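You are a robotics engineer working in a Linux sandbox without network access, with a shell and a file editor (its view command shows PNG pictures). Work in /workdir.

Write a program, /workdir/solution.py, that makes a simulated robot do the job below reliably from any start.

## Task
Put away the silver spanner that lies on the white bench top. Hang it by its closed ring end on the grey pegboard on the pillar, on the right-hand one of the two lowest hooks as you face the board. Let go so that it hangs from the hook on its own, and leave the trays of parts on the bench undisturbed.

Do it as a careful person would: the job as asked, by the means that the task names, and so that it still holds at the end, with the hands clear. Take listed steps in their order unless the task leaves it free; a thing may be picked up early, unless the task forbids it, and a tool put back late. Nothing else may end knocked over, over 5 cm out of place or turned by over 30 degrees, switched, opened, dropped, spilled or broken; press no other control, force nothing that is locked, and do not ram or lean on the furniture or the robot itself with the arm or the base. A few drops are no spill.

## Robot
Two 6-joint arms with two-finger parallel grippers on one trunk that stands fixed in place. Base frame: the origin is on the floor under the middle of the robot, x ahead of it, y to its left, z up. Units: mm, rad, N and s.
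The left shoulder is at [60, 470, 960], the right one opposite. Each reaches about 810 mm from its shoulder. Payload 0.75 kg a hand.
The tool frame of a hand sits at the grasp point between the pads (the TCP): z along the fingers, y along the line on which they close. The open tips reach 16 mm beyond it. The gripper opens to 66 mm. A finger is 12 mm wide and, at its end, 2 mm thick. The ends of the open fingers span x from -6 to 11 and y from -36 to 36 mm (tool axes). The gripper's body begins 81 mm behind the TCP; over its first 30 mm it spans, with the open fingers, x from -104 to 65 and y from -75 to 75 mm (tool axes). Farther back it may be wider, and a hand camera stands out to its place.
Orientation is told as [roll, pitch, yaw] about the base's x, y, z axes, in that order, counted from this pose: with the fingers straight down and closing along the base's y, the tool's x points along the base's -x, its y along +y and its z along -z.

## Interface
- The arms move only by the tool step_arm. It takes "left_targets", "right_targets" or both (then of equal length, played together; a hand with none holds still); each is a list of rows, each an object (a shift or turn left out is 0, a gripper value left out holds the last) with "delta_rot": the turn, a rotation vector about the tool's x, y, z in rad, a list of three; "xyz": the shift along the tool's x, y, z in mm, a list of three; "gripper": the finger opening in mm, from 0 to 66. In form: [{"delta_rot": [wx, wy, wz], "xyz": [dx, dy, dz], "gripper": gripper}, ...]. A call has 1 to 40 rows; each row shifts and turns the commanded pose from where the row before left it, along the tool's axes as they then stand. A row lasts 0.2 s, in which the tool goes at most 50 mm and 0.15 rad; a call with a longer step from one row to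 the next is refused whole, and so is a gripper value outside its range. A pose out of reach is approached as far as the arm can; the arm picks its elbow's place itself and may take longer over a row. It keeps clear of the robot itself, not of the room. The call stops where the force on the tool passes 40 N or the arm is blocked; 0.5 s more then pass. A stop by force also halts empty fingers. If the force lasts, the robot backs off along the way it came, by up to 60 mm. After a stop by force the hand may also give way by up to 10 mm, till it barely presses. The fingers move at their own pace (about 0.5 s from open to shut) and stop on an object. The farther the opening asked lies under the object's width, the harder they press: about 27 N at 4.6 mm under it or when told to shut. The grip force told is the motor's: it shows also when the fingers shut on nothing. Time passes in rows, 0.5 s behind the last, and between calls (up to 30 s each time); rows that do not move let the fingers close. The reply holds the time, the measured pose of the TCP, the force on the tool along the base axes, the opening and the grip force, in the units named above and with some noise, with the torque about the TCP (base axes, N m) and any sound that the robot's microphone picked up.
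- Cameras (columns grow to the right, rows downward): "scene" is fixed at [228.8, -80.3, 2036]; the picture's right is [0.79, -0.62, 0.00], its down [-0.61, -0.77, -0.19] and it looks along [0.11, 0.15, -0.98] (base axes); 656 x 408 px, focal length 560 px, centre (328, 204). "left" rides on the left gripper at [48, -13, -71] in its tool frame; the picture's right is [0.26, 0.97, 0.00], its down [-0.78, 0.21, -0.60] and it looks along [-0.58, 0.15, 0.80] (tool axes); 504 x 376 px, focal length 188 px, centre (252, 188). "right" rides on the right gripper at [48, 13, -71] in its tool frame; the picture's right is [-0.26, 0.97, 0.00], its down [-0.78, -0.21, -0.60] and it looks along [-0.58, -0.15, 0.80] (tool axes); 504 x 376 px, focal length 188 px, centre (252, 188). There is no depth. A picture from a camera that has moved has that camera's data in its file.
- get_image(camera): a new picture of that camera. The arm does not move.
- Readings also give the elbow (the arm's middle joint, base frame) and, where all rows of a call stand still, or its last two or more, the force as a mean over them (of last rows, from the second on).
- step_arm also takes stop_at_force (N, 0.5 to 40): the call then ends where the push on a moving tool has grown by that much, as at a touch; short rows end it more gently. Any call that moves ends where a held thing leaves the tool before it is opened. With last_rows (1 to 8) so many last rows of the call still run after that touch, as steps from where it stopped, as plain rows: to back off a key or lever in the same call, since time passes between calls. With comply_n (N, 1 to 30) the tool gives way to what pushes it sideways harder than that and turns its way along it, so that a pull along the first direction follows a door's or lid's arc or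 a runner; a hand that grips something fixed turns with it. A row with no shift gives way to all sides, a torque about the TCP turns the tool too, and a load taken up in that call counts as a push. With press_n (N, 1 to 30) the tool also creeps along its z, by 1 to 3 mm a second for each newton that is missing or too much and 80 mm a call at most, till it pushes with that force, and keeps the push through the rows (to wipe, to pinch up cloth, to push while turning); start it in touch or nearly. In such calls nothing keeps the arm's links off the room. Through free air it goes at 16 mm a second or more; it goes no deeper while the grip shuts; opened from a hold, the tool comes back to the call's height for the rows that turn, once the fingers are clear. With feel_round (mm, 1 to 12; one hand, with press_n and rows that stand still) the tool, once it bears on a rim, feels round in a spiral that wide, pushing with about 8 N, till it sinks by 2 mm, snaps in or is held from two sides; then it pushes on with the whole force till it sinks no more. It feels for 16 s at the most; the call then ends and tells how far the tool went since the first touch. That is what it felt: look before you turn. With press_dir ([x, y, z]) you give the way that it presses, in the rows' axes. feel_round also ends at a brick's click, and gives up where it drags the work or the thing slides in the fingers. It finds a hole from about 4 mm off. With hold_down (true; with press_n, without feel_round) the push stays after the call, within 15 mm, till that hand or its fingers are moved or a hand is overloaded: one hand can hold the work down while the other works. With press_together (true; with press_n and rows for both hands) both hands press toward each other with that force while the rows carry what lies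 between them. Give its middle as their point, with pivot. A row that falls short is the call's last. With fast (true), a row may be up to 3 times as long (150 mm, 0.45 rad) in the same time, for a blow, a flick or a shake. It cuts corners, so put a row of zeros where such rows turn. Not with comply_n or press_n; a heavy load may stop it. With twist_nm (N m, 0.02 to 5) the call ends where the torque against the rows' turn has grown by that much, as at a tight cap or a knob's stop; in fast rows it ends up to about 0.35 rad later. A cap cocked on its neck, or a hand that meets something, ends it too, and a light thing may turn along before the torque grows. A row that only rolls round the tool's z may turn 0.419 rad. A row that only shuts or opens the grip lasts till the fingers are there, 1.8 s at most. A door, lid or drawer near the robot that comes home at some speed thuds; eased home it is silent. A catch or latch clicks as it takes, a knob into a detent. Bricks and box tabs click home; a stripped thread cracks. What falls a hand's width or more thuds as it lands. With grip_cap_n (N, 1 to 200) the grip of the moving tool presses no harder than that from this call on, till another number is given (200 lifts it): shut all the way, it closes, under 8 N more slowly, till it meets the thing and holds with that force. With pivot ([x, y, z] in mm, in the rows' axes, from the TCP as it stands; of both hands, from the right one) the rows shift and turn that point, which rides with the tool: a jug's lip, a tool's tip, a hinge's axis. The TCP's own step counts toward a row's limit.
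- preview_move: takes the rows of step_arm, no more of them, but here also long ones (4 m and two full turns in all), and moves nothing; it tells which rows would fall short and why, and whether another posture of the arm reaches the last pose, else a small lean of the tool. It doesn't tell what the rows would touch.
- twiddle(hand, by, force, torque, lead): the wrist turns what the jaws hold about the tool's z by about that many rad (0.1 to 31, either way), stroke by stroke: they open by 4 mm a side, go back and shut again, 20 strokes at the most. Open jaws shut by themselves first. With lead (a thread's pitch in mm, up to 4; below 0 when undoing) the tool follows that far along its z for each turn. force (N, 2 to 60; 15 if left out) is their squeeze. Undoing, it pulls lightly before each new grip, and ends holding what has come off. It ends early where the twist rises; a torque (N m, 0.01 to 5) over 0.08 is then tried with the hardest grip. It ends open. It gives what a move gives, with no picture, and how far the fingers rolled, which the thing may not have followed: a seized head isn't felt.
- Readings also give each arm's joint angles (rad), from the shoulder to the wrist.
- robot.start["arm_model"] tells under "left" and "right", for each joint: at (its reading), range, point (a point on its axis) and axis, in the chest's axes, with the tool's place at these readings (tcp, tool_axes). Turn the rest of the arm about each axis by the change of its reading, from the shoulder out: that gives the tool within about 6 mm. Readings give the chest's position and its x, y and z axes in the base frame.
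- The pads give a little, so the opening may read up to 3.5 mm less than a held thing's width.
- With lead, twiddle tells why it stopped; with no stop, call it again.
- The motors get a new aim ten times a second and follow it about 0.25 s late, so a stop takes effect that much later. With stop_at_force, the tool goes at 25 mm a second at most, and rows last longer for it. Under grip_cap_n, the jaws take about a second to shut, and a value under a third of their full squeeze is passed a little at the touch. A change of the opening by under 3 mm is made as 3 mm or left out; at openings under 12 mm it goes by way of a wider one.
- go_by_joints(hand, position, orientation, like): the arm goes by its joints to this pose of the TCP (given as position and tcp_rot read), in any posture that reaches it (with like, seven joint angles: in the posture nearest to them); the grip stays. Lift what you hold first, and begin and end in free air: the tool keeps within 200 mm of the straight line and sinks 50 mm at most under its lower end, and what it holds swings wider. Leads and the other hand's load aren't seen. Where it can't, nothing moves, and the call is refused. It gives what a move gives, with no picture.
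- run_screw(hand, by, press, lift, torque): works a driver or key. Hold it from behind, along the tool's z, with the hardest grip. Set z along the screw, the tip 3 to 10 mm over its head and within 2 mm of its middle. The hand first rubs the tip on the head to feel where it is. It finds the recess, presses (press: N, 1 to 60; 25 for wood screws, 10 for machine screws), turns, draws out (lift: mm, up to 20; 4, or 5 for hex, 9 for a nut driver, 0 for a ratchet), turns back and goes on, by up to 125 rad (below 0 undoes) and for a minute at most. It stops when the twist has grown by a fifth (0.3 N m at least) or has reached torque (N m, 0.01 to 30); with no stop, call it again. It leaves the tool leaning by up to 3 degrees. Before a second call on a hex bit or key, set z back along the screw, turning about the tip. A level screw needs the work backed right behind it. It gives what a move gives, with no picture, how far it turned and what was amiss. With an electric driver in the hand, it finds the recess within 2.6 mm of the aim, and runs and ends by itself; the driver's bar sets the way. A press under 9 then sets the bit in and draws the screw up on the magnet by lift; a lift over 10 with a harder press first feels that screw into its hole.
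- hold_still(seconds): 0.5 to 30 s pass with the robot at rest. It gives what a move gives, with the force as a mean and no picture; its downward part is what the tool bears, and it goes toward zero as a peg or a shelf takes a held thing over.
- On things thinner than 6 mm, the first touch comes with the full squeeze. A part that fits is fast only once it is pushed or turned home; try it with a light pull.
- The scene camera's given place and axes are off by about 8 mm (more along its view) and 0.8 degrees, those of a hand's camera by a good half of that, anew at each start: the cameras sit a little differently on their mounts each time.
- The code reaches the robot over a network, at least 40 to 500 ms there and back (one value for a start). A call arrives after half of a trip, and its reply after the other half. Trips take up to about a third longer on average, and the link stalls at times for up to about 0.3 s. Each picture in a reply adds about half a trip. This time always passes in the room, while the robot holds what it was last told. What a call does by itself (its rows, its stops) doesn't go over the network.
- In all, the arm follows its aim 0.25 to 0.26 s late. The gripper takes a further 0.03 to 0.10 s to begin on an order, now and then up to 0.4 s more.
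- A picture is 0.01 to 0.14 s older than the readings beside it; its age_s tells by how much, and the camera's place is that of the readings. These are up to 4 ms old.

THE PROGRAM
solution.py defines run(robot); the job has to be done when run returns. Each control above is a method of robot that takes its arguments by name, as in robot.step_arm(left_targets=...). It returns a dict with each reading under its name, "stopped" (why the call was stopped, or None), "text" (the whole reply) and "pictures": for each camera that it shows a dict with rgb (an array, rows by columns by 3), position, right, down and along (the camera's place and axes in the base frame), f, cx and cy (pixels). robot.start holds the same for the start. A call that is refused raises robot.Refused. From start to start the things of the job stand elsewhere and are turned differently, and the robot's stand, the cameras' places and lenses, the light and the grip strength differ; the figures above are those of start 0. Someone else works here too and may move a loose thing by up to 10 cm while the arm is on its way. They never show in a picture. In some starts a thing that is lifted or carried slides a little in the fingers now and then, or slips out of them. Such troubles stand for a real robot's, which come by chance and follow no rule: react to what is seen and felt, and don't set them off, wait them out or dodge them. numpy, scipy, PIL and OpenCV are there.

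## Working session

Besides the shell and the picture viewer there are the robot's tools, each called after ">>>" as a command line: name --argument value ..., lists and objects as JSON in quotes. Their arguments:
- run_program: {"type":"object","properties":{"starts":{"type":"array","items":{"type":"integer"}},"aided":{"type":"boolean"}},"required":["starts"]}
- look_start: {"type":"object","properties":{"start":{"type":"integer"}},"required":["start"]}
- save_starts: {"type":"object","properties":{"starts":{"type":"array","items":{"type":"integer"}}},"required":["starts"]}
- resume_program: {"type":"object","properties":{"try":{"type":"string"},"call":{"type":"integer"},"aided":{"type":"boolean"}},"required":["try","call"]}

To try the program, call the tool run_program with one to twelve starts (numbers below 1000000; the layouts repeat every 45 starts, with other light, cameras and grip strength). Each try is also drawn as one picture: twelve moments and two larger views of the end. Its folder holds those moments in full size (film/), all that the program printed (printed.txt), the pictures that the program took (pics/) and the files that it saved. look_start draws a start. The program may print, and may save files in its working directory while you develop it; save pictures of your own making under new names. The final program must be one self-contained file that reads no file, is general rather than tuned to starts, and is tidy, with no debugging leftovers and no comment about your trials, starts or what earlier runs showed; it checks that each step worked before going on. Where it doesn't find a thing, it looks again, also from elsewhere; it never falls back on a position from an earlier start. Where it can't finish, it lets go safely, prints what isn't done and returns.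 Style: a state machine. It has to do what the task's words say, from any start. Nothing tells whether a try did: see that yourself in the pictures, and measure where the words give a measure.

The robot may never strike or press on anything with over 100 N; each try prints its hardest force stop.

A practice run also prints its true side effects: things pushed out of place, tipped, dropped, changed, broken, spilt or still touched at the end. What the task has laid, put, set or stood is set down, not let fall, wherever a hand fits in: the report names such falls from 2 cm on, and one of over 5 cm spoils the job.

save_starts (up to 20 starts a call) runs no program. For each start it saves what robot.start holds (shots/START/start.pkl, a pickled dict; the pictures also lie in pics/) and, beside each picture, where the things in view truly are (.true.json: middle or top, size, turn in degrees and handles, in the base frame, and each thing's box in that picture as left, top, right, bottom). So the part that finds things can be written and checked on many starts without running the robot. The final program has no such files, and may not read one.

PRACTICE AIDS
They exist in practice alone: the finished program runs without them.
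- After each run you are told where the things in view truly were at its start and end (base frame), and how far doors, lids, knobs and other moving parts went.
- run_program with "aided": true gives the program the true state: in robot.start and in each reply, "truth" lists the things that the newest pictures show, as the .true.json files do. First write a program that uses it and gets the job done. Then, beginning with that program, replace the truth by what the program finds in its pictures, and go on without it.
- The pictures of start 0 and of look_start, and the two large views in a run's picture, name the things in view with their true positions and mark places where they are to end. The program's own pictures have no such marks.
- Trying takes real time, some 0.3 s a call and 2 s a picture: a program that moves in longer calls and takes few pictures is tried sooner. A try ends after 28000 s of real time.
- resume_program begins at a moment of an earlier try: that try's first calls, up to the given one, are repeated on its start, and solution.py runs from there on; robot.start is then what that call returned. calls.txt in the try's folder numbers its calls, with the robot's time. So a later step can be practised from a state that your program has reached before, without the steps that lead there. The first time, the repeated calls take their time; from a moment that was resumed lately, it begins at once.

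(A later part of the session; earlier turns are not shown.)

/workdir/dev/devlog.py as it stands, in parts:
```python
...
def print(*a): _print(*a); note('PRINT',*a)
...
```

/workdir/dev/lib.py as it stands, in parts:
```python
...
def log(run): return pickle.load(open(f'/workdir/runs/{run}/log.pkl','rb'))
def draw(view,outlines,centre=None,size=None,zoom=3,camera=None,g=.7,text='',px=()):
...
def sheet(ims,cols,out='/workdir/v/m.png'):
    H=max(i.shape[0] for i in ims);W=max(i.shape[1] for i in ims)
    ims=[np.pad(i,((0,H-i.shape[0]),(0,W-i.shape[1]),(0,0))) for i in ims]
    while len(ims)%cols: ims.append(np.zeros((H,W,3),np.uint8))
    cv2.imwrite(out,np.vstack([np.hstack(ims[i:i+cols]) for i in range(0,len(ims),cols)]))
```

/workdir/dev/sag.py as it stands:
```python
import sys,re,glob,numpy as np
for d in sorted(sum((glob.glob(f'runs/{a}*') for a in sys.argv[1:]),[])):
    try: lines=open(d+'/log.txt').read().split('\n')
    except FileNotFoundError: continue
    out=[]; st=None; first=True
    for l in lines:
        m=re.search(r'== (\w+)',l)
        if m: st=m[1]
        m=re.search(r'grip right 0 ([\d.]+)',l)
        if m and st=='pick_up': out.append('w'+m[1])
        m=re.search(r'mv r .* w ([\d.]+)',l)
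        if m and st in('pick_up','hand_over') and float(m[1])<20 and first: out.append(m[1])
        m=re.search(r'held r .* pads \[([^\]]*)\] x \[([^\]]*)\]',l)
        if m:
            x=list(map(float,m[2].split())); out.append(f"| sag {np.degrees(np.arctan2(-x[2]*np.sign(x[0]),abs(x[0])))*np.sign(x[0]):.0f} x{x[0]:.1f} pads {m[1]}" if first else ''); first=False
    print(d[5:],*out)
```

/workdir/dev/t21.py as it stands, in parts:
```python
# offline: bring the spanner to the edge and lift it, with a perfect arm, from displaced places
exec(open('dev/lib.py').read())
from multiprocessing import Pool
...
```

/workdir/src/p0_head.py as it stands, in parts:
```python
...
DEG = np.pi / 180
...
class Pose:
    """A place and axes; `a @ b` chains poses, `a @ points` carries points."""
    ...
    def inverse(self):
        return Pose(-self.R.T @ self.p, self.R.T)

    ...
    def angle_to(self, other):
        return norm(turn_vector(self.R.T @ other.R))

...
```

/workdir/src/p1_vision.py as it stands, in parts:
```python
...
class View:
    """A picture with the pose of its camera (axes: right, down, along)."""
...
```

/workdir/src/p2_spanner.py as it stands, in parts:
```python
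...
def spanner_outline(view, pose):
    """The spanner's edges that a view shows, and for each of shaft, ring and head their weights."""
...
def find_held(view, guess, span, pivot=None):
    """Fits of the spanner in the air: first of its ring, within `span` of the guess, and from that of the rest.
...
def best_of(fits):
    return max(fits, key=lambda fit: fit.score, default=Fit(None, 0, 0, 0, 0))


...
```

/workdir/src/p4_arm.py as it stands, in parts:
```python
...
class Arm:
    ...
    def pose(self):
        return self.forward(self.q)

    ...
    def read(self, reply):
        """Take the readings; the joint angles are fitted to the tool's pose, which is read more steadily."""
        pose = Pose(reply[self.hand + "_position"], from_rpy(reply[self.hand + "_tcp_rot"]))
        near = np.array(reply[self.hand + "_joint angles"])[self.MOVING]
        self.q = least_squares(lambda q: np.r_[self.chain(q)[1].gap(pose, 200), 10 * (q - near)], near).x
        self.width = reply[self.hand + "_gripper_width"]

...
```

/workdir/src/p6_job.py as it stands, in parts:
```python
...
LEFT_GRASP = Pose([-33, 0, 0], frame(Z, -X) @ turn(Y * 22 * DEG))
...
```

>>> run_program --starts '[5,1,2,4,6,12,21,45,50,53,54,66]' --aided true

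```text
start 5: the program ran to its end; ended at 348 s after 149 calls; force stops 0; side effects: none; picture: runs/046_start5/film.png
truly, at the start (base frame, mm): spanner middle [655.0, -222.0, 804.0], turned 85.0 degrees; bottom right pegboard hook top [379.0, 141.0, 1227.0], turned -90.0 degrees
truly, at the end (base frame, mm): spanner middle [384.0, 142.0, 1144.0], turned 163.0 degrees; bottom right pegboard hook top [379.0, 141.0, 1227.0], turned -90.0 degrees; machine fan switch middle [632.0, -10.0, 1255.0], turned to -0.0 degrees (shut 0.0, open 90.0)
truly, parts that move: machine fan switch turns from 0 (shut) to 90 (open) degrees: -0 at the start, -0 to -0 on the way, -0 at the end
Trouble in slide_to_edge: the right arm was stopped in row 31 (right hand): the held thing left the tool; the commanded pose is now the measured one.
The spanner hangs on the hook.
find_boar find_hook find_span slide_to_ pull_clos find_span slide_to_ recover find_span slide_to_ find_span pick_up hand_over go_to_hoo thread lower_on_ let_go check_han t=347

start 1: the program ran to its end; ended at 296 s after 135 calls; force stops 0; side effects: none; picture: runs/046_start1/film.png
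truly, at the start (base frame, mm): spanner middle [579.0, -403.0, 804.0], turned -152.0 degrees; bottom right pegboard hook top [429.0, 91.0, 1227.0], turned -90.0 degrees
truly, at the end (base frame, mm): spanner middle [434.0, 92.0, 1144.0], turned 169.0 degrees; bottom right pegboard hook top [429.0, 91.0, 1227.0], turned -90.0 degrees; machine fan switch middle [682.0, -60.0, 1255.0], turned to -0.0 degrees (shut 0.0, open 90.0)
truly, parts that move: machine fan switch turns from 0 (shut) to 90 (open) degrees: -0 at the start, -0 to -0 on the way, -0 at the end
The spanner hangs on the hook.
find_boar find_hook find_span slide_to_ find_span slide_to_ find_span pick_up hand_over go_to_hoo thread lower_on_ let_go check_han t=295

start 2: the program ran to its end; ended at 273 s after 127 calls; force stops 0; side effects: none; picture: runs/046_start2/film.png
truly, at the start (base frame, mm): spanner middle [535.0, -173.0, 804.0], turned 85.0 degrees; bottom right pegboard hook top [379.0, 191.0, 1227.0], turned -90.0 degrees
truly, at the end (base frame, mm): spanner middle [382.0, 192.0, 1145.0], turned 173.0 degrees; bottom right pegboard hook top [379.0, 191.0, 1227.0], turned -90.0 degrees
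truly, parts that move: machine fan switch turns from 0 (shut) to 90 (open) degrees: -0 at the start, -0 to -0 on the way, -0 at the end
The spanner hangs on the hook.
find_boar find_hook find_span slide_to_ find_span slide_to_ find_span pick_up hand_over go_to_hoo thread lower_on_ let_go check_han t=273

start 4: the program ran to its end; ended at 333 s after 171 calls; force stops 0; side effects: none; picture: runs/046_start4/film.png
truly, at the start (base frame, mm): spanner middle [586.0, -263.0, 804.0], turned 151.0 degrees; bottom right pegboard hook top [429.0, 141.0, 1227.0], turned -90.0 degrees
truly, at the end (base frame, mm): spanner middle [430.0, 142.0, 1145.0], turned 166.0 degrees; bottom right pegboard hook top [429.0, 141.0, 1227.0], turned -90.0 degrees; machine fan switch middle [682.0, -10.0, 1255.0], turned to -0.0 degrees (shut 0.0, open 90.0)
truly, parts that move: machine fan switch turns from 0 (shut) to 90 (open) degrees: -0 at the start, -0 to -0 on the way, -0 at the end
Trouble in slide_to_edge: the spanner is no longer where it lay.
Trouble in pick_up: the right arm was stopped in row 8 (right hand): the held thing left the tool; the commanded pose is now the measured one.
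The spanner hangs on the hook.
find_boar find_hook find_span slide_to_ recover find_span slide_to_ find_span slide_to_ find_span pick_up recover find_span slide_to_ find_span pick_up hand_over go_to_hoo thread lower_on_ let_go check_han t=333

start 6: the program ran to its end; ended at 256 s after 107 calls; force stops 0; side effects: spanner is still touched; picture: runs/046_start6/film.png
truly, at the start (base frame, mm): spanner middle [627.0, -312.0, 804.0], turned 152.0 degrees; bottom right pegboard hook top [429.0, 41.0, 1227.0], turned -90.0 degrees
truly, at the end (base frame, mm): spanner middle [290.0, 92.0, 1252.0], turned 137.0 degrees; bottom right pegboard hook top [429.0, 41.0, 1227.0], turned -90.0 degrees; machine fan switch middle [682.0, -110.0, 1255.0], turned to -0.0 degrees (shut 0.0, open 90.0)
truly, parts that move: machine fan switch turns from 0 (shut) to 90 (open) degrees: -0 at the start, -0 to -0 on the way, -0 at the end; aisle fan switch turns from 0 (shut) to 90 (open) degrees: 0 at the start, 0 to 0 on the way, 0 at the end
Trouble in thread: the left arm cannot go straight to [ 350.   66. 1254.].
Trouble in recover: the left arm cannot go straight to [ 350.   66. 1254.].
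Trouble in recover: the left arm cannot go straight to [ 350.   66. 1254.].
Trouble in recover: the left arm cannot go straight to [ 350.   66. 1254.].
Trouble in recover: the left arm cannot go straight to [ 350.   66. 1254.].
Trouble in recover: the left arm cannot go straight to [ 350.   66. 1254.].
Trouble in recover: the left arm cannot go straight to [ 350.   66. 1254.].
Trouble in recover: the left arm cannot go straight to [ 350.   66. 1254.].
Not done: the spanner is not seen to hang on the hook.
find_boar find_hook find_span slide_to_ find_span slide_to_ find_span pick_up hand_over go_to_hoo thread recover recover recover recover recover recover recover t=256

start 12: the program ran to its end; ended at 262 s after 129 calls; force stops 0; side effects: none; picture: runs/046_start12/film.png
truly, at the start (base frame, mm): spanner middle [671.0, -333.0, 804.0], turned 155.0 degrees; bottom right pegboard hook top [429.0, 141.0, 1227.0], turned -90.0 degrees
truly, at the end (base frame, mm): spanner middle [436.0, 142.0, 1144.0], turned 163.0 degrees; bottom right pegboard hook top [429.0, 141.0, 1227.0], turned -90.0 degrees; machine fan switch middle [682.0, -10.0, 1255.0], turned to -0.0 degrees (shut 0.0, open 90.0)
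truly, parts that move: machine fan switch turns from 0 (shut) to 90 (open) degrees: -0 at the start, -0 to -0 on the way, -0 at the end; aisle fan switch turns from 0 (shut) to 90 (open) degrees: 0 at the start, 0 to 0 on the way, 0 at the end
The spanner hangs on the hook.
find_boar find_hook find_span slide_to_ find_span slide_to_ find_span pick_up hand_over go_to_hoo thread lower_on_ let_go check_han t=262

start 21: the program ran to its end; ended at 308 s after 141 calls; force stops 0; side effects: none; picture: runs/046_start21/film.png
truly, at the start (base frame, mm): spanner middle [533.0, -288.0, 804.0], turned 99.0 degrees; bottom right pegboard hook top [429.0, 141.0, 1227.0], turned -90.0 degrees
truly, at the end (base frame, mm): spanner middle [433.0, 142.0, 1145.0], turned 158.0 degrees; bottom right pegboard hook top [429.0, 141.0, 1227.0], turned -90.0 degrees
truly, parts that move: machine fan switch turns from 0 (shut) to 90 (open) degrees: -0 at the start, -0 to -0 on the way, -0 at the end
Trouble in slide_to_edge: the spanner is no longer where it lay.
The spanner hangs on the hook.
find_boar find_hook find_span slide_to_ recover find_span slide_to_ find_span slide_to_ find_span pick_up hand_over go_to_hoo thread lower_on_ let_go check_han t=308

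start 45: the program ran to its end; ended at 282 s after 128 calls; force stops 0; side effects: none; picture: runs/046_start45/film.png
truly, at the start (base frame, mm): spanner middle [593.0, -192.0, 804.0], turned -20.0 degrees; bottom right pegboard hook top [429.0, 141.0, 1227.0], turned -90.0 degrees
truly, at the end (base frame, mm): spanner middle [431.0, 142.0, 1145.0], turned 158.0 degrees; bottom right pegboard hook top [429.0, 141.0, 1227.0], turned -90.0 degrees
truly, parts that move: machine fan switch turns from 0 (shut) to 90 (open) degrees: -0 at the start, -0 to -0 on the way, -0 at the end
The spanner hangs on the hook.
find_boar find_hook find_span slide_to_ find_span slide_to_ find_span pick_up hand_over go_to_hoo thread lower_on_ let_go check_han t=282

start 50: the program ran to its end; ended at 419 s after 186 calls; force stops 0; side effects: none; picture: runs/046_start50/film.png
truly, at the start (base frame, mm): spanner middle [655.0, -222.0, 804.0], turned 85.0 degrees; bottom right pegboard hook top [379.0, 141.0, 1227.0], turned -90.0 degrees
truly, at the end (base frame, mm): spanner middle [385.0, 142.0, 1144.0], turned 168.0 degrees; bottom right pegboard hook top [379.0, 141.0, 1227.0], turned -90.0 degrees; machine fan switch middle [632.0, -10.0, 1255.0], turned to -0.0 degrees (shut 0.0, open 90.0)
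truly, parts that move: machine fan switch turns from 0 (shut) to 90 (open) degrees: -0 at the start, -0 to -0 on the way, -0 at the end
Trouble in pick_up: the right arm was stopped in row 6 (right hand): the held thing left the tool; the commanded pose is now the measured one.
The spanner hangs on the hook.
find_boar find_hook find_span slide_to_ pull_clos find_span slide_to_ find_span slide_to_ find_span pick_up recover find_span slide_to_ find_span pick_up hand_over go_to_hoo thread lower_on_ let_go check_han t=418

start 53: the program ran to its end; ended at 258 s after 134 calls; force stops 0; side effects: none; picture: runs/046_start53/film.png
truly, at the start (base frame, mm): spanner middle [614.0, -308.0, 804.0], turned 116.0 degrees; bottom right pegboard hook top [429.0, 41.0, 1227.0], turned -90.0 degrees
truly, at the end (base frame, mm): spanner middle [438.0, 41.0, 1144.0], turned -175.0 degrees; bottom right pegboard hook top [429.0, 41.0, 1227.0], turned -90.0 degrees; machine fan switch middle [682.0, -110.0, 1255.0], turned to -0.0 degrees (shut 0.0, open 90.0)
truly, parts that move: machine fan switch turns from 0 (shut) to 90 (open) degrees: -0 at the start, -0 to -0 on the way, -0 at the end
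The spanner hangs on the hook.
find_boar find_hook find_span slide_to_ find_span slide_to_ find_span pick_up hand_over go_to_hoo thread lower_on_ let_go check_han t=258

start 54: the program ran to its end; ended at 297 s after 126 calls; force stops 0; side effects: none; picture: runs/046_start54/film.png
truly, at the start (base frame, mm): spanner middle [602.0, -368.0, 804.0], turned -113.0 degrees; bottom right pegboard hook top [429.0, 141.0, 1227.0], turned -90.0 degrees
truly, at the end (base frame, mm): spanner middle [432.0, 141.0, 1145.0], turned 177.0 degrees; bottom right pegboard hook top [429.0, 141.0, 1227.0], turned -90.0 degrees
truly, parts that move: machine fan switch turns from 0 (shut) to 90 (open) degrees: -0 at the start, -0 to -0 on the way, -0 at the end
The spanner hangs on the hook.
find_boar find_hook find_span slide_to_ find_span slide_to_ find_span pick_up hand_over go_to_hoo thread lower_on_ let_go check_han t=296

start 66: the program ran to its end; ended at 275 s after 130 calls; force stops 0; side effects: none; picture: runs/046_start66/film.png
truly, at the start (base frame, mm): spanner middle [533.0, -288.0, 804.0], turned 99.0 degrees; bottom right pegboard hook top [429.0, 141.0, 1227.0], turned -90.0 degrees
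truly, at the end (base frame, mm): spanner middle [435.0, 142.0, 1144.0], turned 165.0 degrees; bottom right pegboard hook top [429.0, 141.0, 1227.0], turned -90.0 degrees
truly, parts that move: machine fan switch turns from 0 (shut) to 90 (open) degrees: -0 at the start, -0 to -0 on the way, -0 at the end
The spanner hangs on the hook.
find_boar find_hook find_span slide_to_ find_span slide_to_ find_span pick_up hand_over go_to_hoo thread lower_on_ let_go check_han t=275
```

```bash
cd /workdir && python3 dev/brief.py 046 | cut -c1-420; python3 dev/sag.py 046; awk '/== pick_up/{f=1} f{print; n++} n>70{exit}' runs/046_start6/log.txt | cut -c1-230
```

```text
046_start1 in71(579,-152°) r13.1 in52(560,-178°) r12.7 in21(527,-178°) r16.6 l10.0 h0:40,13 a2.6 a2.4 a2.8 a0.7 1.1 1.2 0.7 1.4 2.2 1.4 2.8 2.0 3.5 [The spanner hangs on the hook.]
046_start12 in163(671,155°) r13.2 in52(558,-175°) r12.6 in22(526,-180°) r15.3 l10.2 h0:38,14 a2.7 a0.9 1.1 0.4 1.7 3.4 1.2 h9:38,11 2.6 3.1 2.8 3.5 [The spanner hangs on the hook.]
046_start2 in84(535,85°) r12.6 in41(500,179°) r12.6 in24(479,-180°) r15.8 l10.1 h0:41,12 a0.6 1.5 1.0 0.1 1.2 0.3 h9:41,10 1.6 1.3 1.3 3.8 [The spanner hangs on the hook.]
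046_start21 in32(533,99°) [!slide_to_edge: the spanner is no longer where it lay.] in50(548,99°) r13.1 in42(549,179°) r13.1 in16(522,179°) r13.8 l9.0 h0:42,9 h2:42,11 h3:40,8 a4.1 a3.2 a3.0 a2.4 a1.1 0.8 0.9 2.2 0.7 2.7 2.6 1.5 0.6 2.3 [The spanner hangs on the hook.]
046_start4 in78(586,151°) [!slide_to_edge: the spanner is no longer where it lay.] in115(628,151°) r13.2 in55(562,178°) r13.2 in19(525,180°) r14.2 [!pick_up: the right arm was stopped in row 8 (right hand): the held th] r0.0 in63(570,179°) r13.2 in20(526,-178°) r14.9 l10.9 h0:41,15 a2.7 a1.6 0.7 2.4 1.2 0.9 0.5 h9:41,11 2.5 2.2 1.5 h11:42,9 2.2 [The spanner hangs on the hook.]
046_start45 in93(593,-20°) r12.6 in50(558,-174°) r12.6 in21(526,-178°) r15.8 l9.9 h0:40,13 a2.0 a0.8 1.0 1.1 1.1 0.5 0.7 2.6 2.2 1.4 3.8 [The spanner hangs on the hook.]
046_start5 in208(655,85°) PULL in107(553,83°) r13.0 [!slide_to_edge: the right arm was stopped in row 31 (right hand): the ] in38(494,144°) r13.3 in25(480,-178°) r17.6 l10.4 h0:41,12 a0.6 1.3 1.1 0.5 1.8 1.2 1.3 1.4 h11:41,10 1.9 2.4 [The spanner hangs on the hook.]
046_start50 in205(655,85°) PULL in102(550,82°) r12.7 in30(487,-178°) r13.0 in19(475,-178°) r15.8 [!pick_up: the right arm was stopped in row 6 (right hand): the held th] r0.0 in36(493,-176°) r13.2 in18(474,-178°) r15.6 l9.6 h0:42,13 h3:43,10 a0.9 1.2 1.1 1.4 0.9 2.0 2.2 1.4 2.6 3.0 [The spanner hangs on the hook.]
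046_start53 in109(614,116°) r12.7 in54(561,-176°) r12.7 in22(528,-178°) r15.4 l8.7 h0:41,9 a4.0 a2.6 a0.8 1.1 0.4 0.2 1.9 2.1 h9:43,6 1.2 1.9 1.8 2.4 [The spanner hangs on the hook.]
046_start54 in93(602,-113°) r12.9 in56(563,-179°) r13.3 in18(524,-179°) r14.1 l10.3 h0:41,15 a0.8 1.1 1.7 1.3 h7:41,12 0.9 1.5 0.6 1.3 1.2 4.2 [The spanner hangs on the hook.]
046_start6 in120(627,152°) r13.1 in50(557,-179°) r13.1 in21(526,-179°) r15.4 l7.6 h0:43,1 [!thread: the left arm cannot go straight to [ 350.   66. 1254.].] l5.8 [!recover: the left arm cannot go straight to [ 350.   66. 1254.].] l5.8 [!recover: the left arm cannot go straight to [ 350.   66. 1254.].] l5.8 [!recover: the left arm cannot go straight to [ 350.   66. 1254.].] l5.8 [!recover: the left arm cannot go strai
046_start66 in32(533,99°) r12.9 in49(558,180°) r12.5 in21(525,-180°) r14.8 l8.7 h0:42,18 a3.1 a0.5 0.8 1.8 1.2 2.0 1.2 1.1 1.6 h11:42,15 1.8 1.4 [The spanner hangs on the hook.]
046_start1 w16.6 16.6 16.6 16.6 16.6 | sag -2 x1.0 pads 46.7 -8.8  5.   
046_start12 w15.3 15.3 15.3 15.3 15.3 | sag -1 x1.0 pads 48.2 -9.7  7.1  
046_start2 w15.8 15.8 15.8 15.8 15.8 | sag -1 x1.0 pads 46.1 -1.4 -1.   
046_start21 w13.8 13.8 13.8 13.1 13.1 | sag 3 x1.0 pads 39.8 -2.  -0.1  
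046_start4 w14.2 14.5 0.0 w14.9 14.9 14.9 14.2 14.2 | sag 26 x0.9 pads 38.8 -0.3 -0.2  
046_start45 w15.8 15.8 15.8 15.8 15.5 | sag 3 x1.0 pads 42.2 -5.7  2.4  
046_start5 w17.6 17.6 17.3 16.9 16.9 | sag 35 x0.8 pads  50.7 -13.8   4.8  
046_start50 w15.8 15.6 0.0 w15.6 15.6 15.6 14.9 14.6 | sag 40 x0.8 pads  43.1 -13.9   8.5  
046_start53 w15.4 15.4 15.4 15.2 15.2 | sag 2 x1.0 pads 41.8 -4.5  2.1    
046_start54 w14.1 14.1 14.1 14.1 14.1 | sag 14 x1.0 pads 43.3 -2.7 -0.7   
046_start6 w15.4 15.4 15.4 15.2 14.7 | sag 9 x1.0 pads 45.3 -3.8 -0.1    
046_start66 w14.8 14.8 14.8 14.8 14.8 | sag -1 x1.0 pads 49.5 -1.3  2.6    
[156] == pick_up
[156]    plan_touch 0.01 [ 0.37  0.43  1.61 -0.02  1.1   0.33]
[159]    grip right 52 52.0
[161]   mv r 5 [ 476. -309.  872.] err [ 1.5 -1.4  0. ] [-0.1 -0.1 -0.2] q [ 0.37  0.44  1.61 -0.02  1.1   0.33] lag [-4. 37. -2.  3.  6. -5.] F [18.  6. -2.] w 52.0
[161] look 16 right pick_up [526.0, -308.0, 803.0] -179.0 2
[161]    follow_lying [ 523.1 -306.   807.7] -179 [0.6  0.65 0.5  0.66]
[164]   mv r 7 [ 483. -306.  836.] err [-1.   0.4  0.4] [ 0.4  0.1 -0. ] q [ 0.37  0.51  1.62 -0.01  1.02  0.34] lag [ -6.   0.   3.   3.   4. -10.] F [3. 0. 6.] w 52.0
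[164] look 17 right pick_up [526.0, -308.0, 803.0] -179.0 2
[164]    follow_lying [ 523.5 -306.   807.2] -179 [0.65 0.76 0.5  0.68]
[167]   mv r 10 [ 483. -306.  810.] err [-1.   0.9 -1.2] [-0.2  0.4  0.1] q [ 0.38  0.57  1.63 -0.02  0.96  0.35] lag [-3.  5. -1.  2. 10. -8.] F [0. 0. 6.] w 52.0
[167] look 18 right pick_up [526.0, -308.0, 803.0] -179.0 2
[167]    follow_lying [ 523.9 -306.2  806.2] -179 [0.59 0.76 0.42 0.6 ]
[169]    grip right 0 15.4
[172]   mv r 7 [ 482. -305.  839.] err [ 0.8  0.3 -1.3] [-0.2  0.2 -0. ] q [ 0.38  0.52  1.6  -0.03  1.03  0.35] lag [-0. 44. 10.  1.  3. -3.] F [ -2.  -1. -10.] w 15.4
[174]   mv r 7 [ 557. -305.  887.] err [-0.7 -0.9 -4.3] [-0.1  0.3  0.3] q [ 0.33  0.68  1.14 -0.03  1.34  0.29] lag [ 1.  7. 17.  2. -3. -5.] F [-25.  -7.  -3.] w 15.4
[182]   mv r 37 [  90. -160. 1120.] err [-0.6 -3.1  8. ] [ 1.  -0.2 -0.3] q [ 1.48 -0.15  1.52 -0.02  1.76  1.45] lag [-4. 29. -7.  1.  6. -5.] F [ 2. 14.  7.] w 15.2
[182] == hand_over
[184]    grip left 48 48.1
[192]   mv l 31 [ 140.   79. 1142.] err [0.9 1.3 0.6] [-0.  -0.1  0.2] q [ 1.36 -0.47  2.43 -0.08 -0.44 -0.42] lag [ 3.  0.  0.  0. 11. -8.] F [-2.  0.  7.] w 48.1
[198]   mv r 30 [ 119.   12. 1204.] err [-0.8 -1.  -3.7] [-0.7  0.3  0. ] q [ 1.38 -0.19  1.75  0.45  0.42  2.11] lag [ 3. 28. -2. -9. 13.  8.] F [ 2. 14.  7.] w 14.7
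[198] look 19 left hand_over [141.0, 7.0, 1161.0] 166.0 77
[198]    held r [ 138.3    2.9 1160.2] 164 [0.59 0.63 0.53 0.61] ring off [ 0.4 16.3 -8.7] ang 10.31 pads [45.3 -3.8 -0.1] x [ 0.99 -0.02 -0.16]
[203]   mv l 8 [ 140.   40. 1136.] err [ 1.   0.5 -0.2] [-0.  -0.2  0.3] q [ 1.52 -0.33  2.28  0.75 -0.45 -1.17] lag [-1.  0. 13.  4.  6. -2.] F [-1. 12. -3.] w 48.1
[203] look 20 left hand_over [141.0, 7.0, 1161.0] 166.0 77
[203]    held r [ 137.4    1.8 1159.9] 164 [0.58 0.61 0.62 0.52] ring off [-0.9  0.   0. ] ang 3.09 pads [44.8 -4.9 -0.3] x [ 0.99 -0.03 -0.16]
[206]   mv l 7 [ 154.   -3. 1132.] err [-0.4  0.2 -1.1] [ 0.2 -0.1 -0.4] q [ 1.51 -0.17  2.15  0.72 -0.5  -1.12] lag [ 0. -1. 17. -5. 13.  3.] F [-1. 12. -2.] w 48.1
[206] look 21 left hand_over [141.0, 6.0, 1161.0] 166.0 77
[206]    held r [ 143.8   -8.1 1163.9] -179 [0.49 0.7  0.52 0.23] ring off [-1.   1.9 -0.8] ang 10.85 pads [ 43.2   1.6 -19.7] x [ 0.94  0.06 -0.32]
[210]   mv l 12 [ 158.   -8. 1134.] err [ 2.3 -0.4 -0.9] [ 0.1 -0.1  0.7] q [ 1.54 -0.16  2.02  1.44 -0.45 -1.75] lag [-1.  4. 14. -2.  2.  1.] F [ 0. 11. -4.] w 48.1
[210] look 22 left hand_over [141.0, 6.0, 1161.0] 166.0 77
[210]    held r [ 146.5  -11.4 1161.6] 174 [0.45 0.63 0.42 0.31] ring off [ 4.  -6.9 -1.7] ang 5.66 pads [ 47.7  -0.2 -20.2] x [ 0.96  0.04 -0.27]
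[213]   mv l 7 [ 161.  -13. 1132.] err [ 0.1 -0.2  0. ] [-0.1  0.3  0.3] q [ 1.56 -0.12  2.04  1.2  -0.55 -1.48] lag [ 1.  6. -2.  5. -2. -1.] F [ 1. -2.  6.] w 48.1
[213] look 23 left hand_over [141.0, 6.0, 1161.0] 166.0 77
[213]    held r [ 146.9  -10.  1162.2] 172 [0.42 0.62 0.35 0.27] ring off [0.4 0.1 0.4] ang 2.18 pads [ 47.8   0.5 -18. ] x [ 0.97  0.05 -0.25]
[216]    grip left 0 7.6
[218]    grip right 40 39.8
[221]   mv r 9 [ 120.  -66. 1229.] err [-0.5 -1.8  5.2] [ 0.7  0.1 -0.2] q [ 1.31 -0.44  1.86  0.44  0.56  2.12] lag [  5.  20.  -6. -14.   6.  11.] F [ 2. 11.  5.] w 39.8
[221] == go_to_hook
[227]   mv r 27 [ 250. -260. 1130.] err [-2.3 -3.6 -2.3] [-0.6  1.2 -0.1] q [ 1.52 -0.49  2.17  2.03 -1.48  1.62] lag [-2. 11. -4.  8.  4. -5.] F [3. 9. 2.] w 39.8
[227] look 24 left go_to_hook [142.0, 6.0, 1159.0] 166.0 77
[227]    held l [ 146.8  -12.3 1160.1] 180 [0.45 0.59 0.39 0.  ] ring off [-1.6  2.  -0.1] ang 3.47 pads [-34.6   1.3  -0.2] x [-0.94  0.   -0.34]
[243]   mv l 64 [ 324.   65. 1256.] err [-1.2 -1.2 -0.2] [ 0.2 -0.  -0.4] q [ 1.28  0.03  1.19  2.34 -1.26  0.56] lag [ 3.  7. 12.  1. -2. -8.] F [ -5.  14. -15.] w 5.8
[243] == thread
[243] look 25 left thread [289.0, 92.0, 1252.0] 137.0 138
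[243]    held l [ 308.2   75.2 1227.1] 131 [ 0.48  0.65  0.47 -0.06] ring off [-9.5  3.5  9.8] ang 19.49 pads [-34.2   4.2  -0.3] x [-1.    0.09 -0.02]
[243]    see_ring stage 0 err [-13.    5.3   9.6] aside 8.61 wire 71.36 inhand [42.7  0.5  0.7] [-1.    0.09 -0.02] drift [ 1.9 -3.8 -0.3]
[243] PRINT Trouble in thread: the left arm cannot go straight to [ 350.   66. 1254.].
[243] == recover
[246]    grip left 0 5.8
[247]    grip right 48 47.6
[247] PRINT Trouble in recover: the left arm cannot go straight to [ 350.   66. 1254.].
[247] == recover
[249]    grip left 0 5.8
[249] PRINT Trouble in recover: the left arm cannot go straight to [ 350.   66. 1254.].
[249] == recover
[250]    grip left 0 5.8
[250] PRINT Trouble in recover: the left arm cannot go straight to [ 350.   66. 1254.].
[250] == recover
[252]    grip left 0 5.8
[252] PRINT Trouble in recover: the left arm cannot go straight to [ 350.   66. 1254.].
[252] == recover
[253]    grip left 0 5.8
[253] PRINT Trouble in recover: the left arm cannot go straight to [ 350.   66. 1254.].
[253] == recover
[254]    grip left 0 5.8
[254] PRINT Trouble in recover: the left arm cannot go straight to [ 350.   66. 1254.].
[254] == recover
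[256]    grip left 0 5.8
[256] PRINT Trouble in recover: the left arm cannot go straight to [ 350.   66. 1254.].
[256] PRINT Not done: the spanner is not seen to hang on the hook.
```

```bash
cd /workdir && cat > dev/t23.py <<'EOF'
exec(open('dev/lib.py').read())
run=sys.argv[1]; Lg=log(run); ims=[]
for i in map(int,sys.argv[2:]):
    e=Lg[i]; v=View(e['pic'],Pose(*e['cam']))
    ol=[Pose(p,R)@spanner_outline(v,Pose(p,R))[0] for p,R,s in e.get('fits',[])[:1]]
    ims.append(draw(v,ol,zoom=1.5,g=.7,text=f"{i} {e['tag']}"))
sheet(ims,2)
EOF
python3 dev/t23.py 046_start6 20 21 23 25
```

```text
(no output)
```

View /workdir/v/m.png

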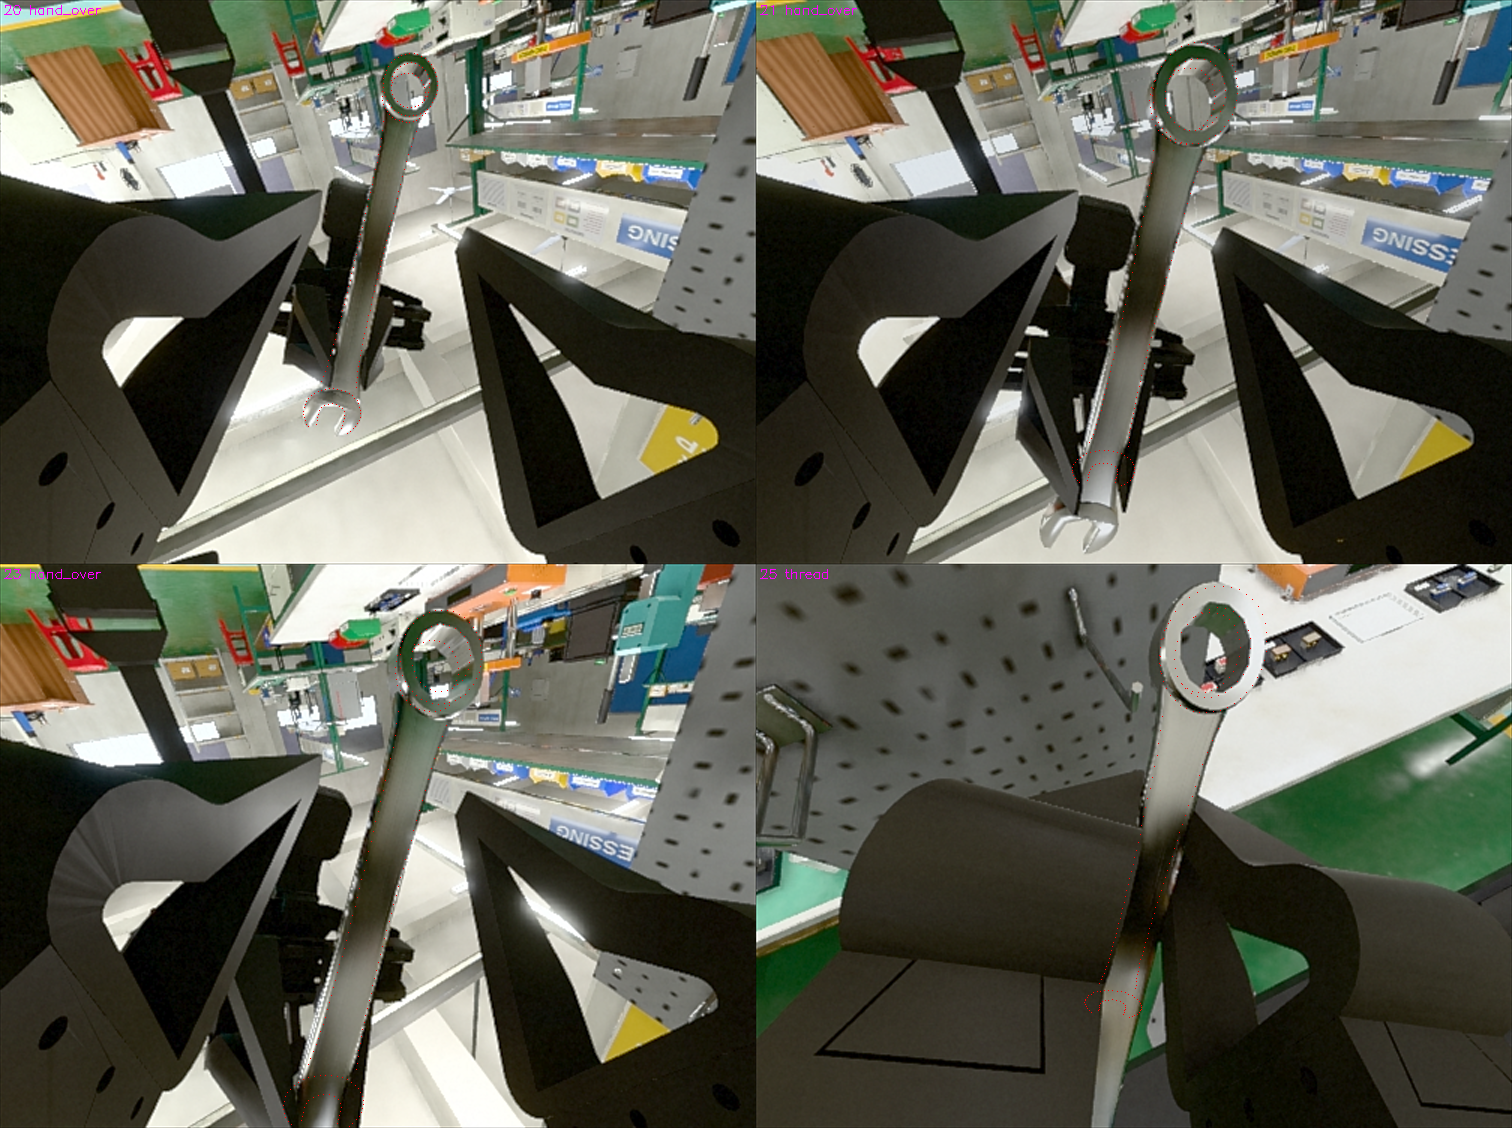

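```bash
cd /workdir && cat > dev/ho.py <<'EOF'
import sys,re,glob,numpy as np
for d in sorted(sum((glob.glob(f'runs/{a}*') for a in sys.argv[1:]),[])):
    try: lines=open(d+'/log.txt').read().split('\n')
    except FileNotFoundError: continue
    out=[]; nl=0
    for l in lines:
        m=re.search(r'held (\w) \[[^\]]*\] \S+ \[([^\]]*)\] ring off \[([^\]]*)\] ang (\S+) pads \[([^\]]*)\] x \[([^\]]*)\]',l)
        if m:
            sc=list(map(float,m[2].split())); p=list(map(float,m[5].split())); x=list(map(float,m[6].split()))
            if m[1]=='r': out.append(f"(s{sc[0]:.2f} h{sc[3]:.2f} a{float(m[4]):.0f} p{p[0]:.0f},{p[1]:.0f},{p[2]:.0f})")
            elif nl<2: out.append(f"L(s{sc[0]:.2f} a{float(m[4]):.0f} pitch{np.degrees(np.arcsin(-x[2])):.0f})"); nl+=1
        m=re.search(r'grip left 0 ([\d.]+)',l)
        if m: out.append('w'+m[1])
    print(d[5:],*out[:9])
EOF
python3 dev/ho.py 039 040 041 046
```

```text
039_start0
039_start1 (s0.53 h0.30 a3 p37,-1,8) (s0.58 h0.47 a1 p36,-1,6) (s0.62 h0.55 a1 p36,-1,6) w10.4 L(s0.72 a0 pitch22) L(s0.71 a1 pitch21)
039_start11
039_start12 (s0.50 h0.39 a6 p40,-2,9) (s0.59 h0.55 a4 p37,-2,7) (s0.63 h0.67 a2 p36,-1,6) w10.2 L(s0.65 a2 pitch20) L(s0.77 a2 pitch22)
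039_start13 (s0.52 h0.45 a5 p38,4,6) (s0.52 h0.53 a4 p37,4,2) (s0.57 h0.55 a6 p34,4,3) (s0.59 h0.61 a0 p34,4,3) (s0.60 h0.61 a0 p33,4,3) w11.8 L(s0.62 a2 pitch24) L(s0.70 a1 pitch24) w11.8
039_start14
039_start2 (s0.50 h0.45 a6 p51,3,11) (s0.55 h0.49 a8 p47,4,1) (s0.57 h0.65 a2 p46,5,1) (s0.58 h0.62 a1 p47,5,0) (s0.56 h0.64 a1 p47,5,0) w10.1 L(s0.57 a2 pitch20) L(s0.70 a5 pitch19)
039_start21 (s0.44 h0.44 a5 p55,3,24) (s0.44 h0.56 a27 p41,2,8) (s0.53 h0.69 a26 p40,1,3) (s0.50 h0.60 a30 p38,1,3) (s0.54 h0.57 a33 p40,2,9) (s0.61 h0.55 a7 p42,-0,-6) (s0.60 h0.53 a1 p42,0,-7) w10.6 L(s0.62 a5 pitch25)
039_start26 (s0.48 h0.40 a2 p41,1,5) (s0.51 h0.51 a1 p42,1,5) (s0.56 h0.59 a1 p41,1,4) (s0.53 h0.59 a0 p41,1,4) (s0.57 h0.61 a1 p41,1,4) w10.1 L(s0.56 a5 pitch18) L(s0.75 a2 pitch19)
039_start4 (s0.46 h0.43 a9 p42,5,-3) (s0.53 h0.56 a14 p42,4,-2) (s0.55 h0.50 a3 p40,4,-6) (s0.51 h0.19 a2 p39,6,-6) (s0.49 h0.16 a1 p39,6,-6) w10.6 L(s0.62 a1 pitch22) L(s0.72 a2 pitch22)
039_start6 (s0.50 h0.46 a3 p44,4,5) (s0.55 h0.51 a0 p44,2,5) (s0.61 h0.70 a0 p44,2,4) w10.1 L(s0.65 a4 pitch19) L(s0.70 a2 pitch20)
039_start9 (s0.52 h0.50 a14 p46,2,9) (s0.55 h0.37 a9 p39,2,-2) (s0.58 h0.54 a2 p38,3,-4) w11.7 L(s0.61 a2 pitch24) L(s0.70 a6 pitch19)
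040_start0 (s0.46 h0.41 a8 p51,0,14) (s0.57 h0.50 a9 p44,-0,5) (s0.55 h0.63 a2 p45,1,4) w10.4 L(s0.58 a2 pitch21) L(s0.76 a4 pitch20)
040_start11 (s0.53 h0.49 a1 p34,-1,2) (s0.53 h0.62 a1 p34,-0,1) (s0.57 h0.63 a2 p33,0,0) w11.5 L(s0.65 a2 pitch22) L(s0.74 a5 pitch17)
040_start14 (s0.51 h0.45 a1 p37,0,4) (s0.55 h0.58 a2 p36,1,3) (s0.61 h0.73 a1 p37,1,2) w9.9 L(s0.64 a3 pitch19) L(s0.70 a2 pitch20)
040_start15 (s0.49 h0.51 a14 p36,3,2) (s0.61 h0.57 a1 p36,3,2) (s0.62 h0.74 a1 p35,3,2) w10.5 L(s0.53 a1 pitch22) L(s0.63 a3 pitch20)
040_start16 (s0.42 h0.42 a13 p39,-5,1) (s0.46 h0.56 a13 p45,-5,6) (s0.48 h0.44 a1 p43,-5,4) w10.2 L(s0.56 a3 pitch20) L(s0.76 a3 pitch23)
040_start17 (s0.45 h0.49 a9 p43,1,6) (s0.53 h0.47 a8 p37,1,-1) (s0.49 h0.49 a2 p38,1,-2) w10.3 L(s0.54 a2 pitch22) L(s0.73 a3 pitch20) w9.4
040_start19 (s0.47 h0.41 a10 p48,4,2) (s0.58 h0.59 a1 p46,2,1) (s0.62 h0.71 a0 p46,1,1) w9.9 L(s0.66 a2 pitch20) L(s0.72 a1 pitch21)
040_start22 (s0.53 h0.47 a4 p48,-2,3) (s0.56 h0.50 a2 p48,-1,1) (s0.57 h0.58 a1 p46,-2,0) (s0.57 h0.59 a0 p47,-1,0) w10.4 L(s0.57 a2 pitch21) L(s0.72 a1 pitch21)
040_start23 (s0.56 h0.49 a1 p41,-7,-5) (s0.61 h0.60 a1 p41,-8,-5) (s0.65 h0.14 a2 p41,-8,-1) w9.9 L(s0.65 a1 pitch24) L(s0.59 a1 pitch23) w9.3
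040_start24 (s0.51 h0.49 a4 p56,8,2) (s0.54 h0.51 a9 p52,6,-3) (s0.54 h0.58 a5 p52,5,-4) (s0.55 h0.63 a1 p52,5,-4) w10.2 L(s0.53 a1 pitch20) L(s0.70 a1 pitch21)
040_start25 (s0.48 h0.44 a8 p49,4,5) (s0.49 h0.41 a5 p53,3,3) (s0.53 h0.46 a7 p48,3,0) (s0.56 h0.30 a3 p47,5,-0) (s0.54 h0.26 a1 p47,6,-0) w10.1 L(s0.56 a3 pitch20) L(s0.71 a3 pitch19)
040_start27 (s0.49 h0.35 a5 p40,-1,1) (s0.56 h0.53 a9 p44,-1,3) (s0.57 h0.62 a1 p43,-0,1) w11.8 L(s0.65 a2 pitch22) L(s0.73 a1 pitch22)
041_start10 (s0.46 h0.34 a5 p44,4,1) (s0.49 h0.50 a1 p43,2,-0) (s0.56 h0.67 a1 p43,2,-1) w11.7 L(s0.56 a1 pitch24) L(s0.76 a3 pitch22)
041_start13 (s0.53 h0.50 a2 p48,18,-8) (s0.54 h0.54 a1 p46,17,-10) (s0.58 h0.59 a1 p44,16,-12) w11.8 L(s0.64 a3 pitch24) L(s0.71 a1 pitch24)
041_start18 (s0.50 h0.43 a4 p40,2,1) (s0.53 h0.58 a2 p40,2,-1) (s0.58 h0.69 a1 p40,2,-2) w10.2 L(s0.51 a4 pitch24) L(s0.69 a2 pitch25)
041_start20 (s0.48 h0.36 a4 p44,-1,6) (s0.55 h0.54 a2 p45,0,5) (s0.61 h0.67 a2 p44,1,4) w9.8 L(s0.59 a2 pitch22) L(s0.72 a1 pitch20)
041_start26 (s0.49 h0.45 a9 p42,-1,11) (s0.50 h0.45 a7 p38,1,4) (s0.56 h0.61 a1 p38,1,4) w10.1 L(s0.62 a2 pitch22) L(s0.73 a2 pitch22)
041_start28 (s0.45 h0.36 a2 p49,11,-4) (s0.51 h0.48 a1 p47,9,-5) (s0.54 h0.61 a1 p45,6,-6) w10.2 L(s0.55 a1 pitch22) L(s0.74 a3 pitch25)
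041_start29 (s0.50 h0.37 a5 p34,2,4) (s0.54 h0.48 a2 p32,1,2) (s0.60 h0.62 a1 p33,1,2) w11.7 L(s0.62 a3 pitch22) L(s0.77 a3 pitch22)
041_start3 (s0.48 h0.39 a2 p46,-2,6) (s0.54 h0.54 a2 p44,-2,4) (s0.59 h0.64 a1 p44,-2,3) w11.6 L(s0.62 a2 pitch24) L(s0.70 a6 pitch17)
041_start5
041_start7 (s0.55 h0.63 a15 p38,3,-0) (s0.62 h0.69 a2 p36,2,-0) (s0.67 h0.79 a1 p36,1,-0) w10.0 L(s0.69 a1 pitch22) L(s0.74 a2 pitch19)
041_start8 (s0.51 h0.50 a3 p42,3,8) (s0.55 h0.55 a2 p40,3,8) (s0.61 h0.58 a1 p39,2,7) w10.4 L(s0.57 a2 pitch22) L(s0.65 a3 pitch22)
041_start9 (s0.51 h0.45 a12 p48,1,15) (s0.53 h0.41 a11 p41,3,2) (s0.60 h0.62 a1 p41,2,1) (s0.56 h0.29 a2 p41,5,0) (s0.57 h0.29 a2 p42,5,-0) w10.0 L(s0.52 a3 pitch21) L(s0.62 a1 pitch20)
046_start1 (s0.57 h0.54 a2 p47,-9,5) (s0.60 h0.56 a2 p46,-9,5) (s0.60 h0.53 a2 p46,-9,4) w10.0 L(s0.66 a2 pitch19) L(s0.70 a2 pitch18)
046_start12 (s0.60 h0.69 a2 p48,-10,7) (s0.63 h0.57 a3 p48,-10,5) (s0.56 h0.43 a2 p47,-11,5) w10.2 L(s0.58 a4 pitch18) L(s0.74 a3 pitch20)
046_start2 (s0.54 h0.43 a2 p46,-1,-1) (s0.55 h0.44 a1 p46,-1,-2) (s0.49 h0.31 a3 p45,-1,-3) w10.1 L(s0.61 a2 pitch19) L(s0.75 a3 pitch19)
046_start21 (s0.56 h0.58 a4 p40,-2,-0) (s0.47 h0.46 a3 p42,-2,1) (s0.50 h0.43 a3 p41,-1,0) w9.0 L(s0.56 a1 pitch19) L(s0.66 a3 pitch16)
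046_start4 (s0.58 h0.55 a26 p39,-0,-0) (s0.60 h0.55 a1 p42,-0,-0) (s0.57 h0.54 a1 p42,0,-1) w10.9 L(s0.61 a2 pitch24) L(s0.71 a5 pitch20)
046_start45 (s0.62 h0.68 a4 p42,-6,2) (s0.60 h0.55 a4 p43,-6,4) (s0.57 h0.47 a2 p42,-6,3) w9.9 L(s0.66 a3 pitch18) L(s0.75 a1 pitch19)
046_start5 (s0.57 h0.48 a34 p51,-14,5) (s0.62 h0.50 a2 p50,-15,10) (s0.66 h0.58 a1 p50,-14,9) w10.4 L(s0.69 a3 pitch24) L(s0.68 a5 pitch19)
046_start50 (s0.52 h0.52 a40 p43,-14,8) (s0.64 h0.59 a4 p39,-14,11) (s0.66 h0.72 a1 p39,-13,11) w9.6 L(s0.68 a2 pitch20) L(s0.68 a1 pitch19)
046_start53 (s0.58 h0.48 a3 p42,-4,2) (s0.57 h0.56 a3 p43,-4,4) (s0.53 h0.42 a4 p43,-4,4) (s0.55 h0.28 a9 p43,2,-16) (s0.50 h0.23 a1 p43,3,-17) w8.7 L(s0.57 a2 pitch21) L(s0.69 a11 pitch10)
046_start54 (s0.54 h0.57 a14 p43,-3,-1) (s0.50 h0.49 a3 p43,-2,-1) (s0.52 h0.49 a7 p42,-1,-0) (s0.56 h0.54 a0 p42,-1,0) w10.3 L(s0.62 a1 pitch21) L(s0.74 a1 pitch20)
046_start6 (s0.59 h0.61 a10 p45,-4,-0) (s0.58 h0.52 a3 p45,-5,-0) (s0.49 h0.23 a11 p43,2,-20) (s0.45 h0.31 a6 p48,-0,-20) (s0.42 h0.27 a2 p48,0,-18) w7.6 L(s0.45 a3 pitch20) L(s0.48 a19 pitch1) w5.8
046_start66 (s0.58 h0.66 a2 p50,-1,3) (s0.56 h0.42 a3 p48,-2,-0) (s0.54 h0.38 a2 p48,-2,-1) (s0.52 h0.26 a6 p47,4,-15) (s0.45 h0.24 a3 p48,3,-21) w8.7 L(s0.57 a2 pitch17) L(s0.59 a2 pitch19)
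```

```bash
cd /workdir && cat > dev/t24.py <<'EOF'
exec(open('dev/lib.py').read())
from multiprocessing import Pool
def case(d):
    Lg=pickle.load(open(d+'/log.pkl','rb')); es=[e for e in Lg if e['tag']=='hand_over']
    if len(es)<3: return ''
    out=[]; second=None; load=None
    for k,e in enumerate(es):
        if k<2: continue
        v=View(e['pic'],Pose(*e['cam'])); (rp,rl),=e['other']; rp=Pose(*rp)
        load=load or Pose(*rl); guess=rp@load; pivot=guess@(load.inverse().p*X)
        f=best_of(find_held(v,guess,10,pivot)); old=Pose(*e['fits'][0][:2])
        grasp=lambda P:(P@LEFT_GRASP).p
        out.append(f"(s{f.score:.2f} r{f.ring:.2f} prev {(guess.R.T@(grasp(f.pose)-grasp(guess))).round(0)} a{f.pose.angle_to(guess)/DEG:.0f} old {(guess.R.T@(grasp(f.pose)-grasp(old))).round(0)})")
        load=rp.inverse()@f.pose
    return d[5:]+' '+' '.join(out[:3])
if __name__=='__main__':
    ds=sorted(d for a in sys.argv[1:] for d in glob.glob(f'runs/{a}_*'))
    with Pool(2) as P:
        for r in P.imap(case,ds):
            if r: print(r,flush=True)
EOF
python3 dev/t24.py 040 041 046
```

```text
040_start0 (s0.51 r0.49 prev [-1. -1.  1.] a1 old [-0. -0.  0.])
040_start11 (s0.57 r0.58 prev [ 1. -0. -1.] a2 old [ 0. -0. -0.])
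040_start14 (s0.63 r0.65 prev [-0. -1.  1.] a2 old [-0. -1.  0.])
040_start15 (s0.63 r0.68 prev [1. 0. 0.] a2 old [-0. -1.  0.])
040_start16 (s0.57 r0.56 prev [ 1. -1.  1.] a1 old [ 0. -0. -1.])
040_start17 (s0.53 r0.52 prev [-1. -1.  1.] a2 old [-0. -1. -0.])
040_start19 (s0.64 r0.69 prev [ 0.  0. -0.] a1 old [ 0. -1. -0.])
040_start22 (s0.57 r0.56 prev [ 1.  0. -1.] a1 old [ 0. -0. -0.]) (s0.59 r0.59 prev [-0. -1. -0.] a2 old [ 0. -1. -0.])
040_start23 (s0.66 r0.68 prev [ 0. -0. -1.] a2 old [-0. -0.  2.])
040_start24 (s0.51 r0.49 prev [ 1. -0.  8.] a6 old [-0. -1.  0.]) (s0.53 r0.52 prev [ 0.  1. -0.] a1 old [ 0. -0. -1.])
040_start25 (s0.63 r0.67 prev [ 6. -1. -7.] a5 old [-0. -1. -1.]) (s0.57 r0.53 prev [ 0. -0.  1.] a1 old [ 0.  0. -1.]) (s0.62 r0.62 prev [ 0.  0. -1.] a2 old [ 1.  0. -2.])
040_start27 (s0.58 r0.58 prev [ 1. -1. -0.] a1 old [-0. -1. -0.])
041_start10 (s0.53 r0.53 prev [-1. -0.  2.] a3 old [-0. -1.  0.])
041_start13 (s0.62 r0.65 prev [ 2. -0.  0.] a1 old [ 0. -1. -1.])
041_start18 (s0.55 r0.55 prev [-0.  0.  0.] a0 old [-0. -0. -0.])
041_start20 (s0.60 r0.62 prev [ 1. -1. -2.] a2 old [ 0. -1. -1.])
041_start26 (s0.56 r0.58 prev [-0. -1. -0.] a1 old [-0. -1.  0.])
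041_start28 (s0.52 r0.50 prev [1. 1. 0.] a1 old [-0. -1. -0.])
041_start29 (s0.61 r0.63 prev [-1. -1.  1.] a1 old [ 0. -0. -0.])
041_start3 (s0.64 r0.64 prev [-0. -1.  2.] a2 old [-0. -1. -0.])
041_start7 (s0.67 r0.71 prev [ 1. -0. -1.] a2 old [ 0. -1. -0.])
041_start8 (s0.62 r0.60 prev [ 1.  1. -0.] a1 old [-0. -0.  0.])
041_start9 (s0.66 r0.71 prev [-0. -1.  2.] a2 old [-0. -1. -0.]) (s0.66 r0.68 prev [ 0. -0. -0.] a1 old [ 0.  0. -1.]) (s0.67 r0.70 prev [-0. -0.  1.] a1 old [ 0.  0. -1.])
046_start1 (s0.70 r0.71 prev [ 0. -1. -1.] a2 old [ 0. -1. -0.])
046_start12 (s0.68 r0.71 prev [ 1. -1. -1.] a3 old [-0. -1.  0.])
046_start2 (s0.58 r0.62 prev [ 1. -1. -1.] a3 old [-0. -1.  0.])
046_start21 (s0.55 r0.53 prev [ 1. -2. -2.] a3 old [ 0. -1. -0.])
046_start4 (s0.56 r0.52 prev [-1. -1.  1.] a2 old [ 0.  0. -0.])
046_start45 (s0.64 r0.69 prev [ 1. -0. -2.] a2 old [ 0. -0. -1.])
046_start5 (s0.70 r0.71 prev [ 1. -0. -1.] a1 old [ 0.  0. -0.])
046_start50 (s0.67 r0.70 prev [ 1. -0. -2.] a2 old [ 1.  0. -1.])
046_start53 (s0.61 r0.60 prev [-0. -1. -2.] a3 old [-0. -1.  1.]) (s0.62 r0.61 prev [-0. -0. -0.] a1 old [ 1.  1. -7.]) (s0.65 r0.64 prev [ 0.  0. -0.] a1 old [ 1.  1. -8.])
046_start54 (s0.52 r0.47 prev [ 1. -1. -1.] a7 old [ 0. -1.  0.]) (s0.56 r0.55 prev [-0.  1. -0.] a2 old [0. 0. 0.])
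046_start6 (s0.53 r0.52 prev [ 1.  0. -2.] a2 old [ 2.  2. -7.]) (s0.48 r0.42 prev [-4. -1.  4.] a4 old [ 1.  1. -8.]) (s0.51 r0.46 prev [ 5.  2. -4.] a6 old [  6.   3. -11.])
046_start66 (s0.65 r0.63 prev [ 0. -1. -1.] a3 old [-0. -1.  0.]) (s0.61 r0.57 prev [-0. -0.  0.] a1 old [ 1.  1. -6.]) (s0.58 r0.52 prev [ 0.  1. -1.] a1 old [ 2.  1. -8.])
```

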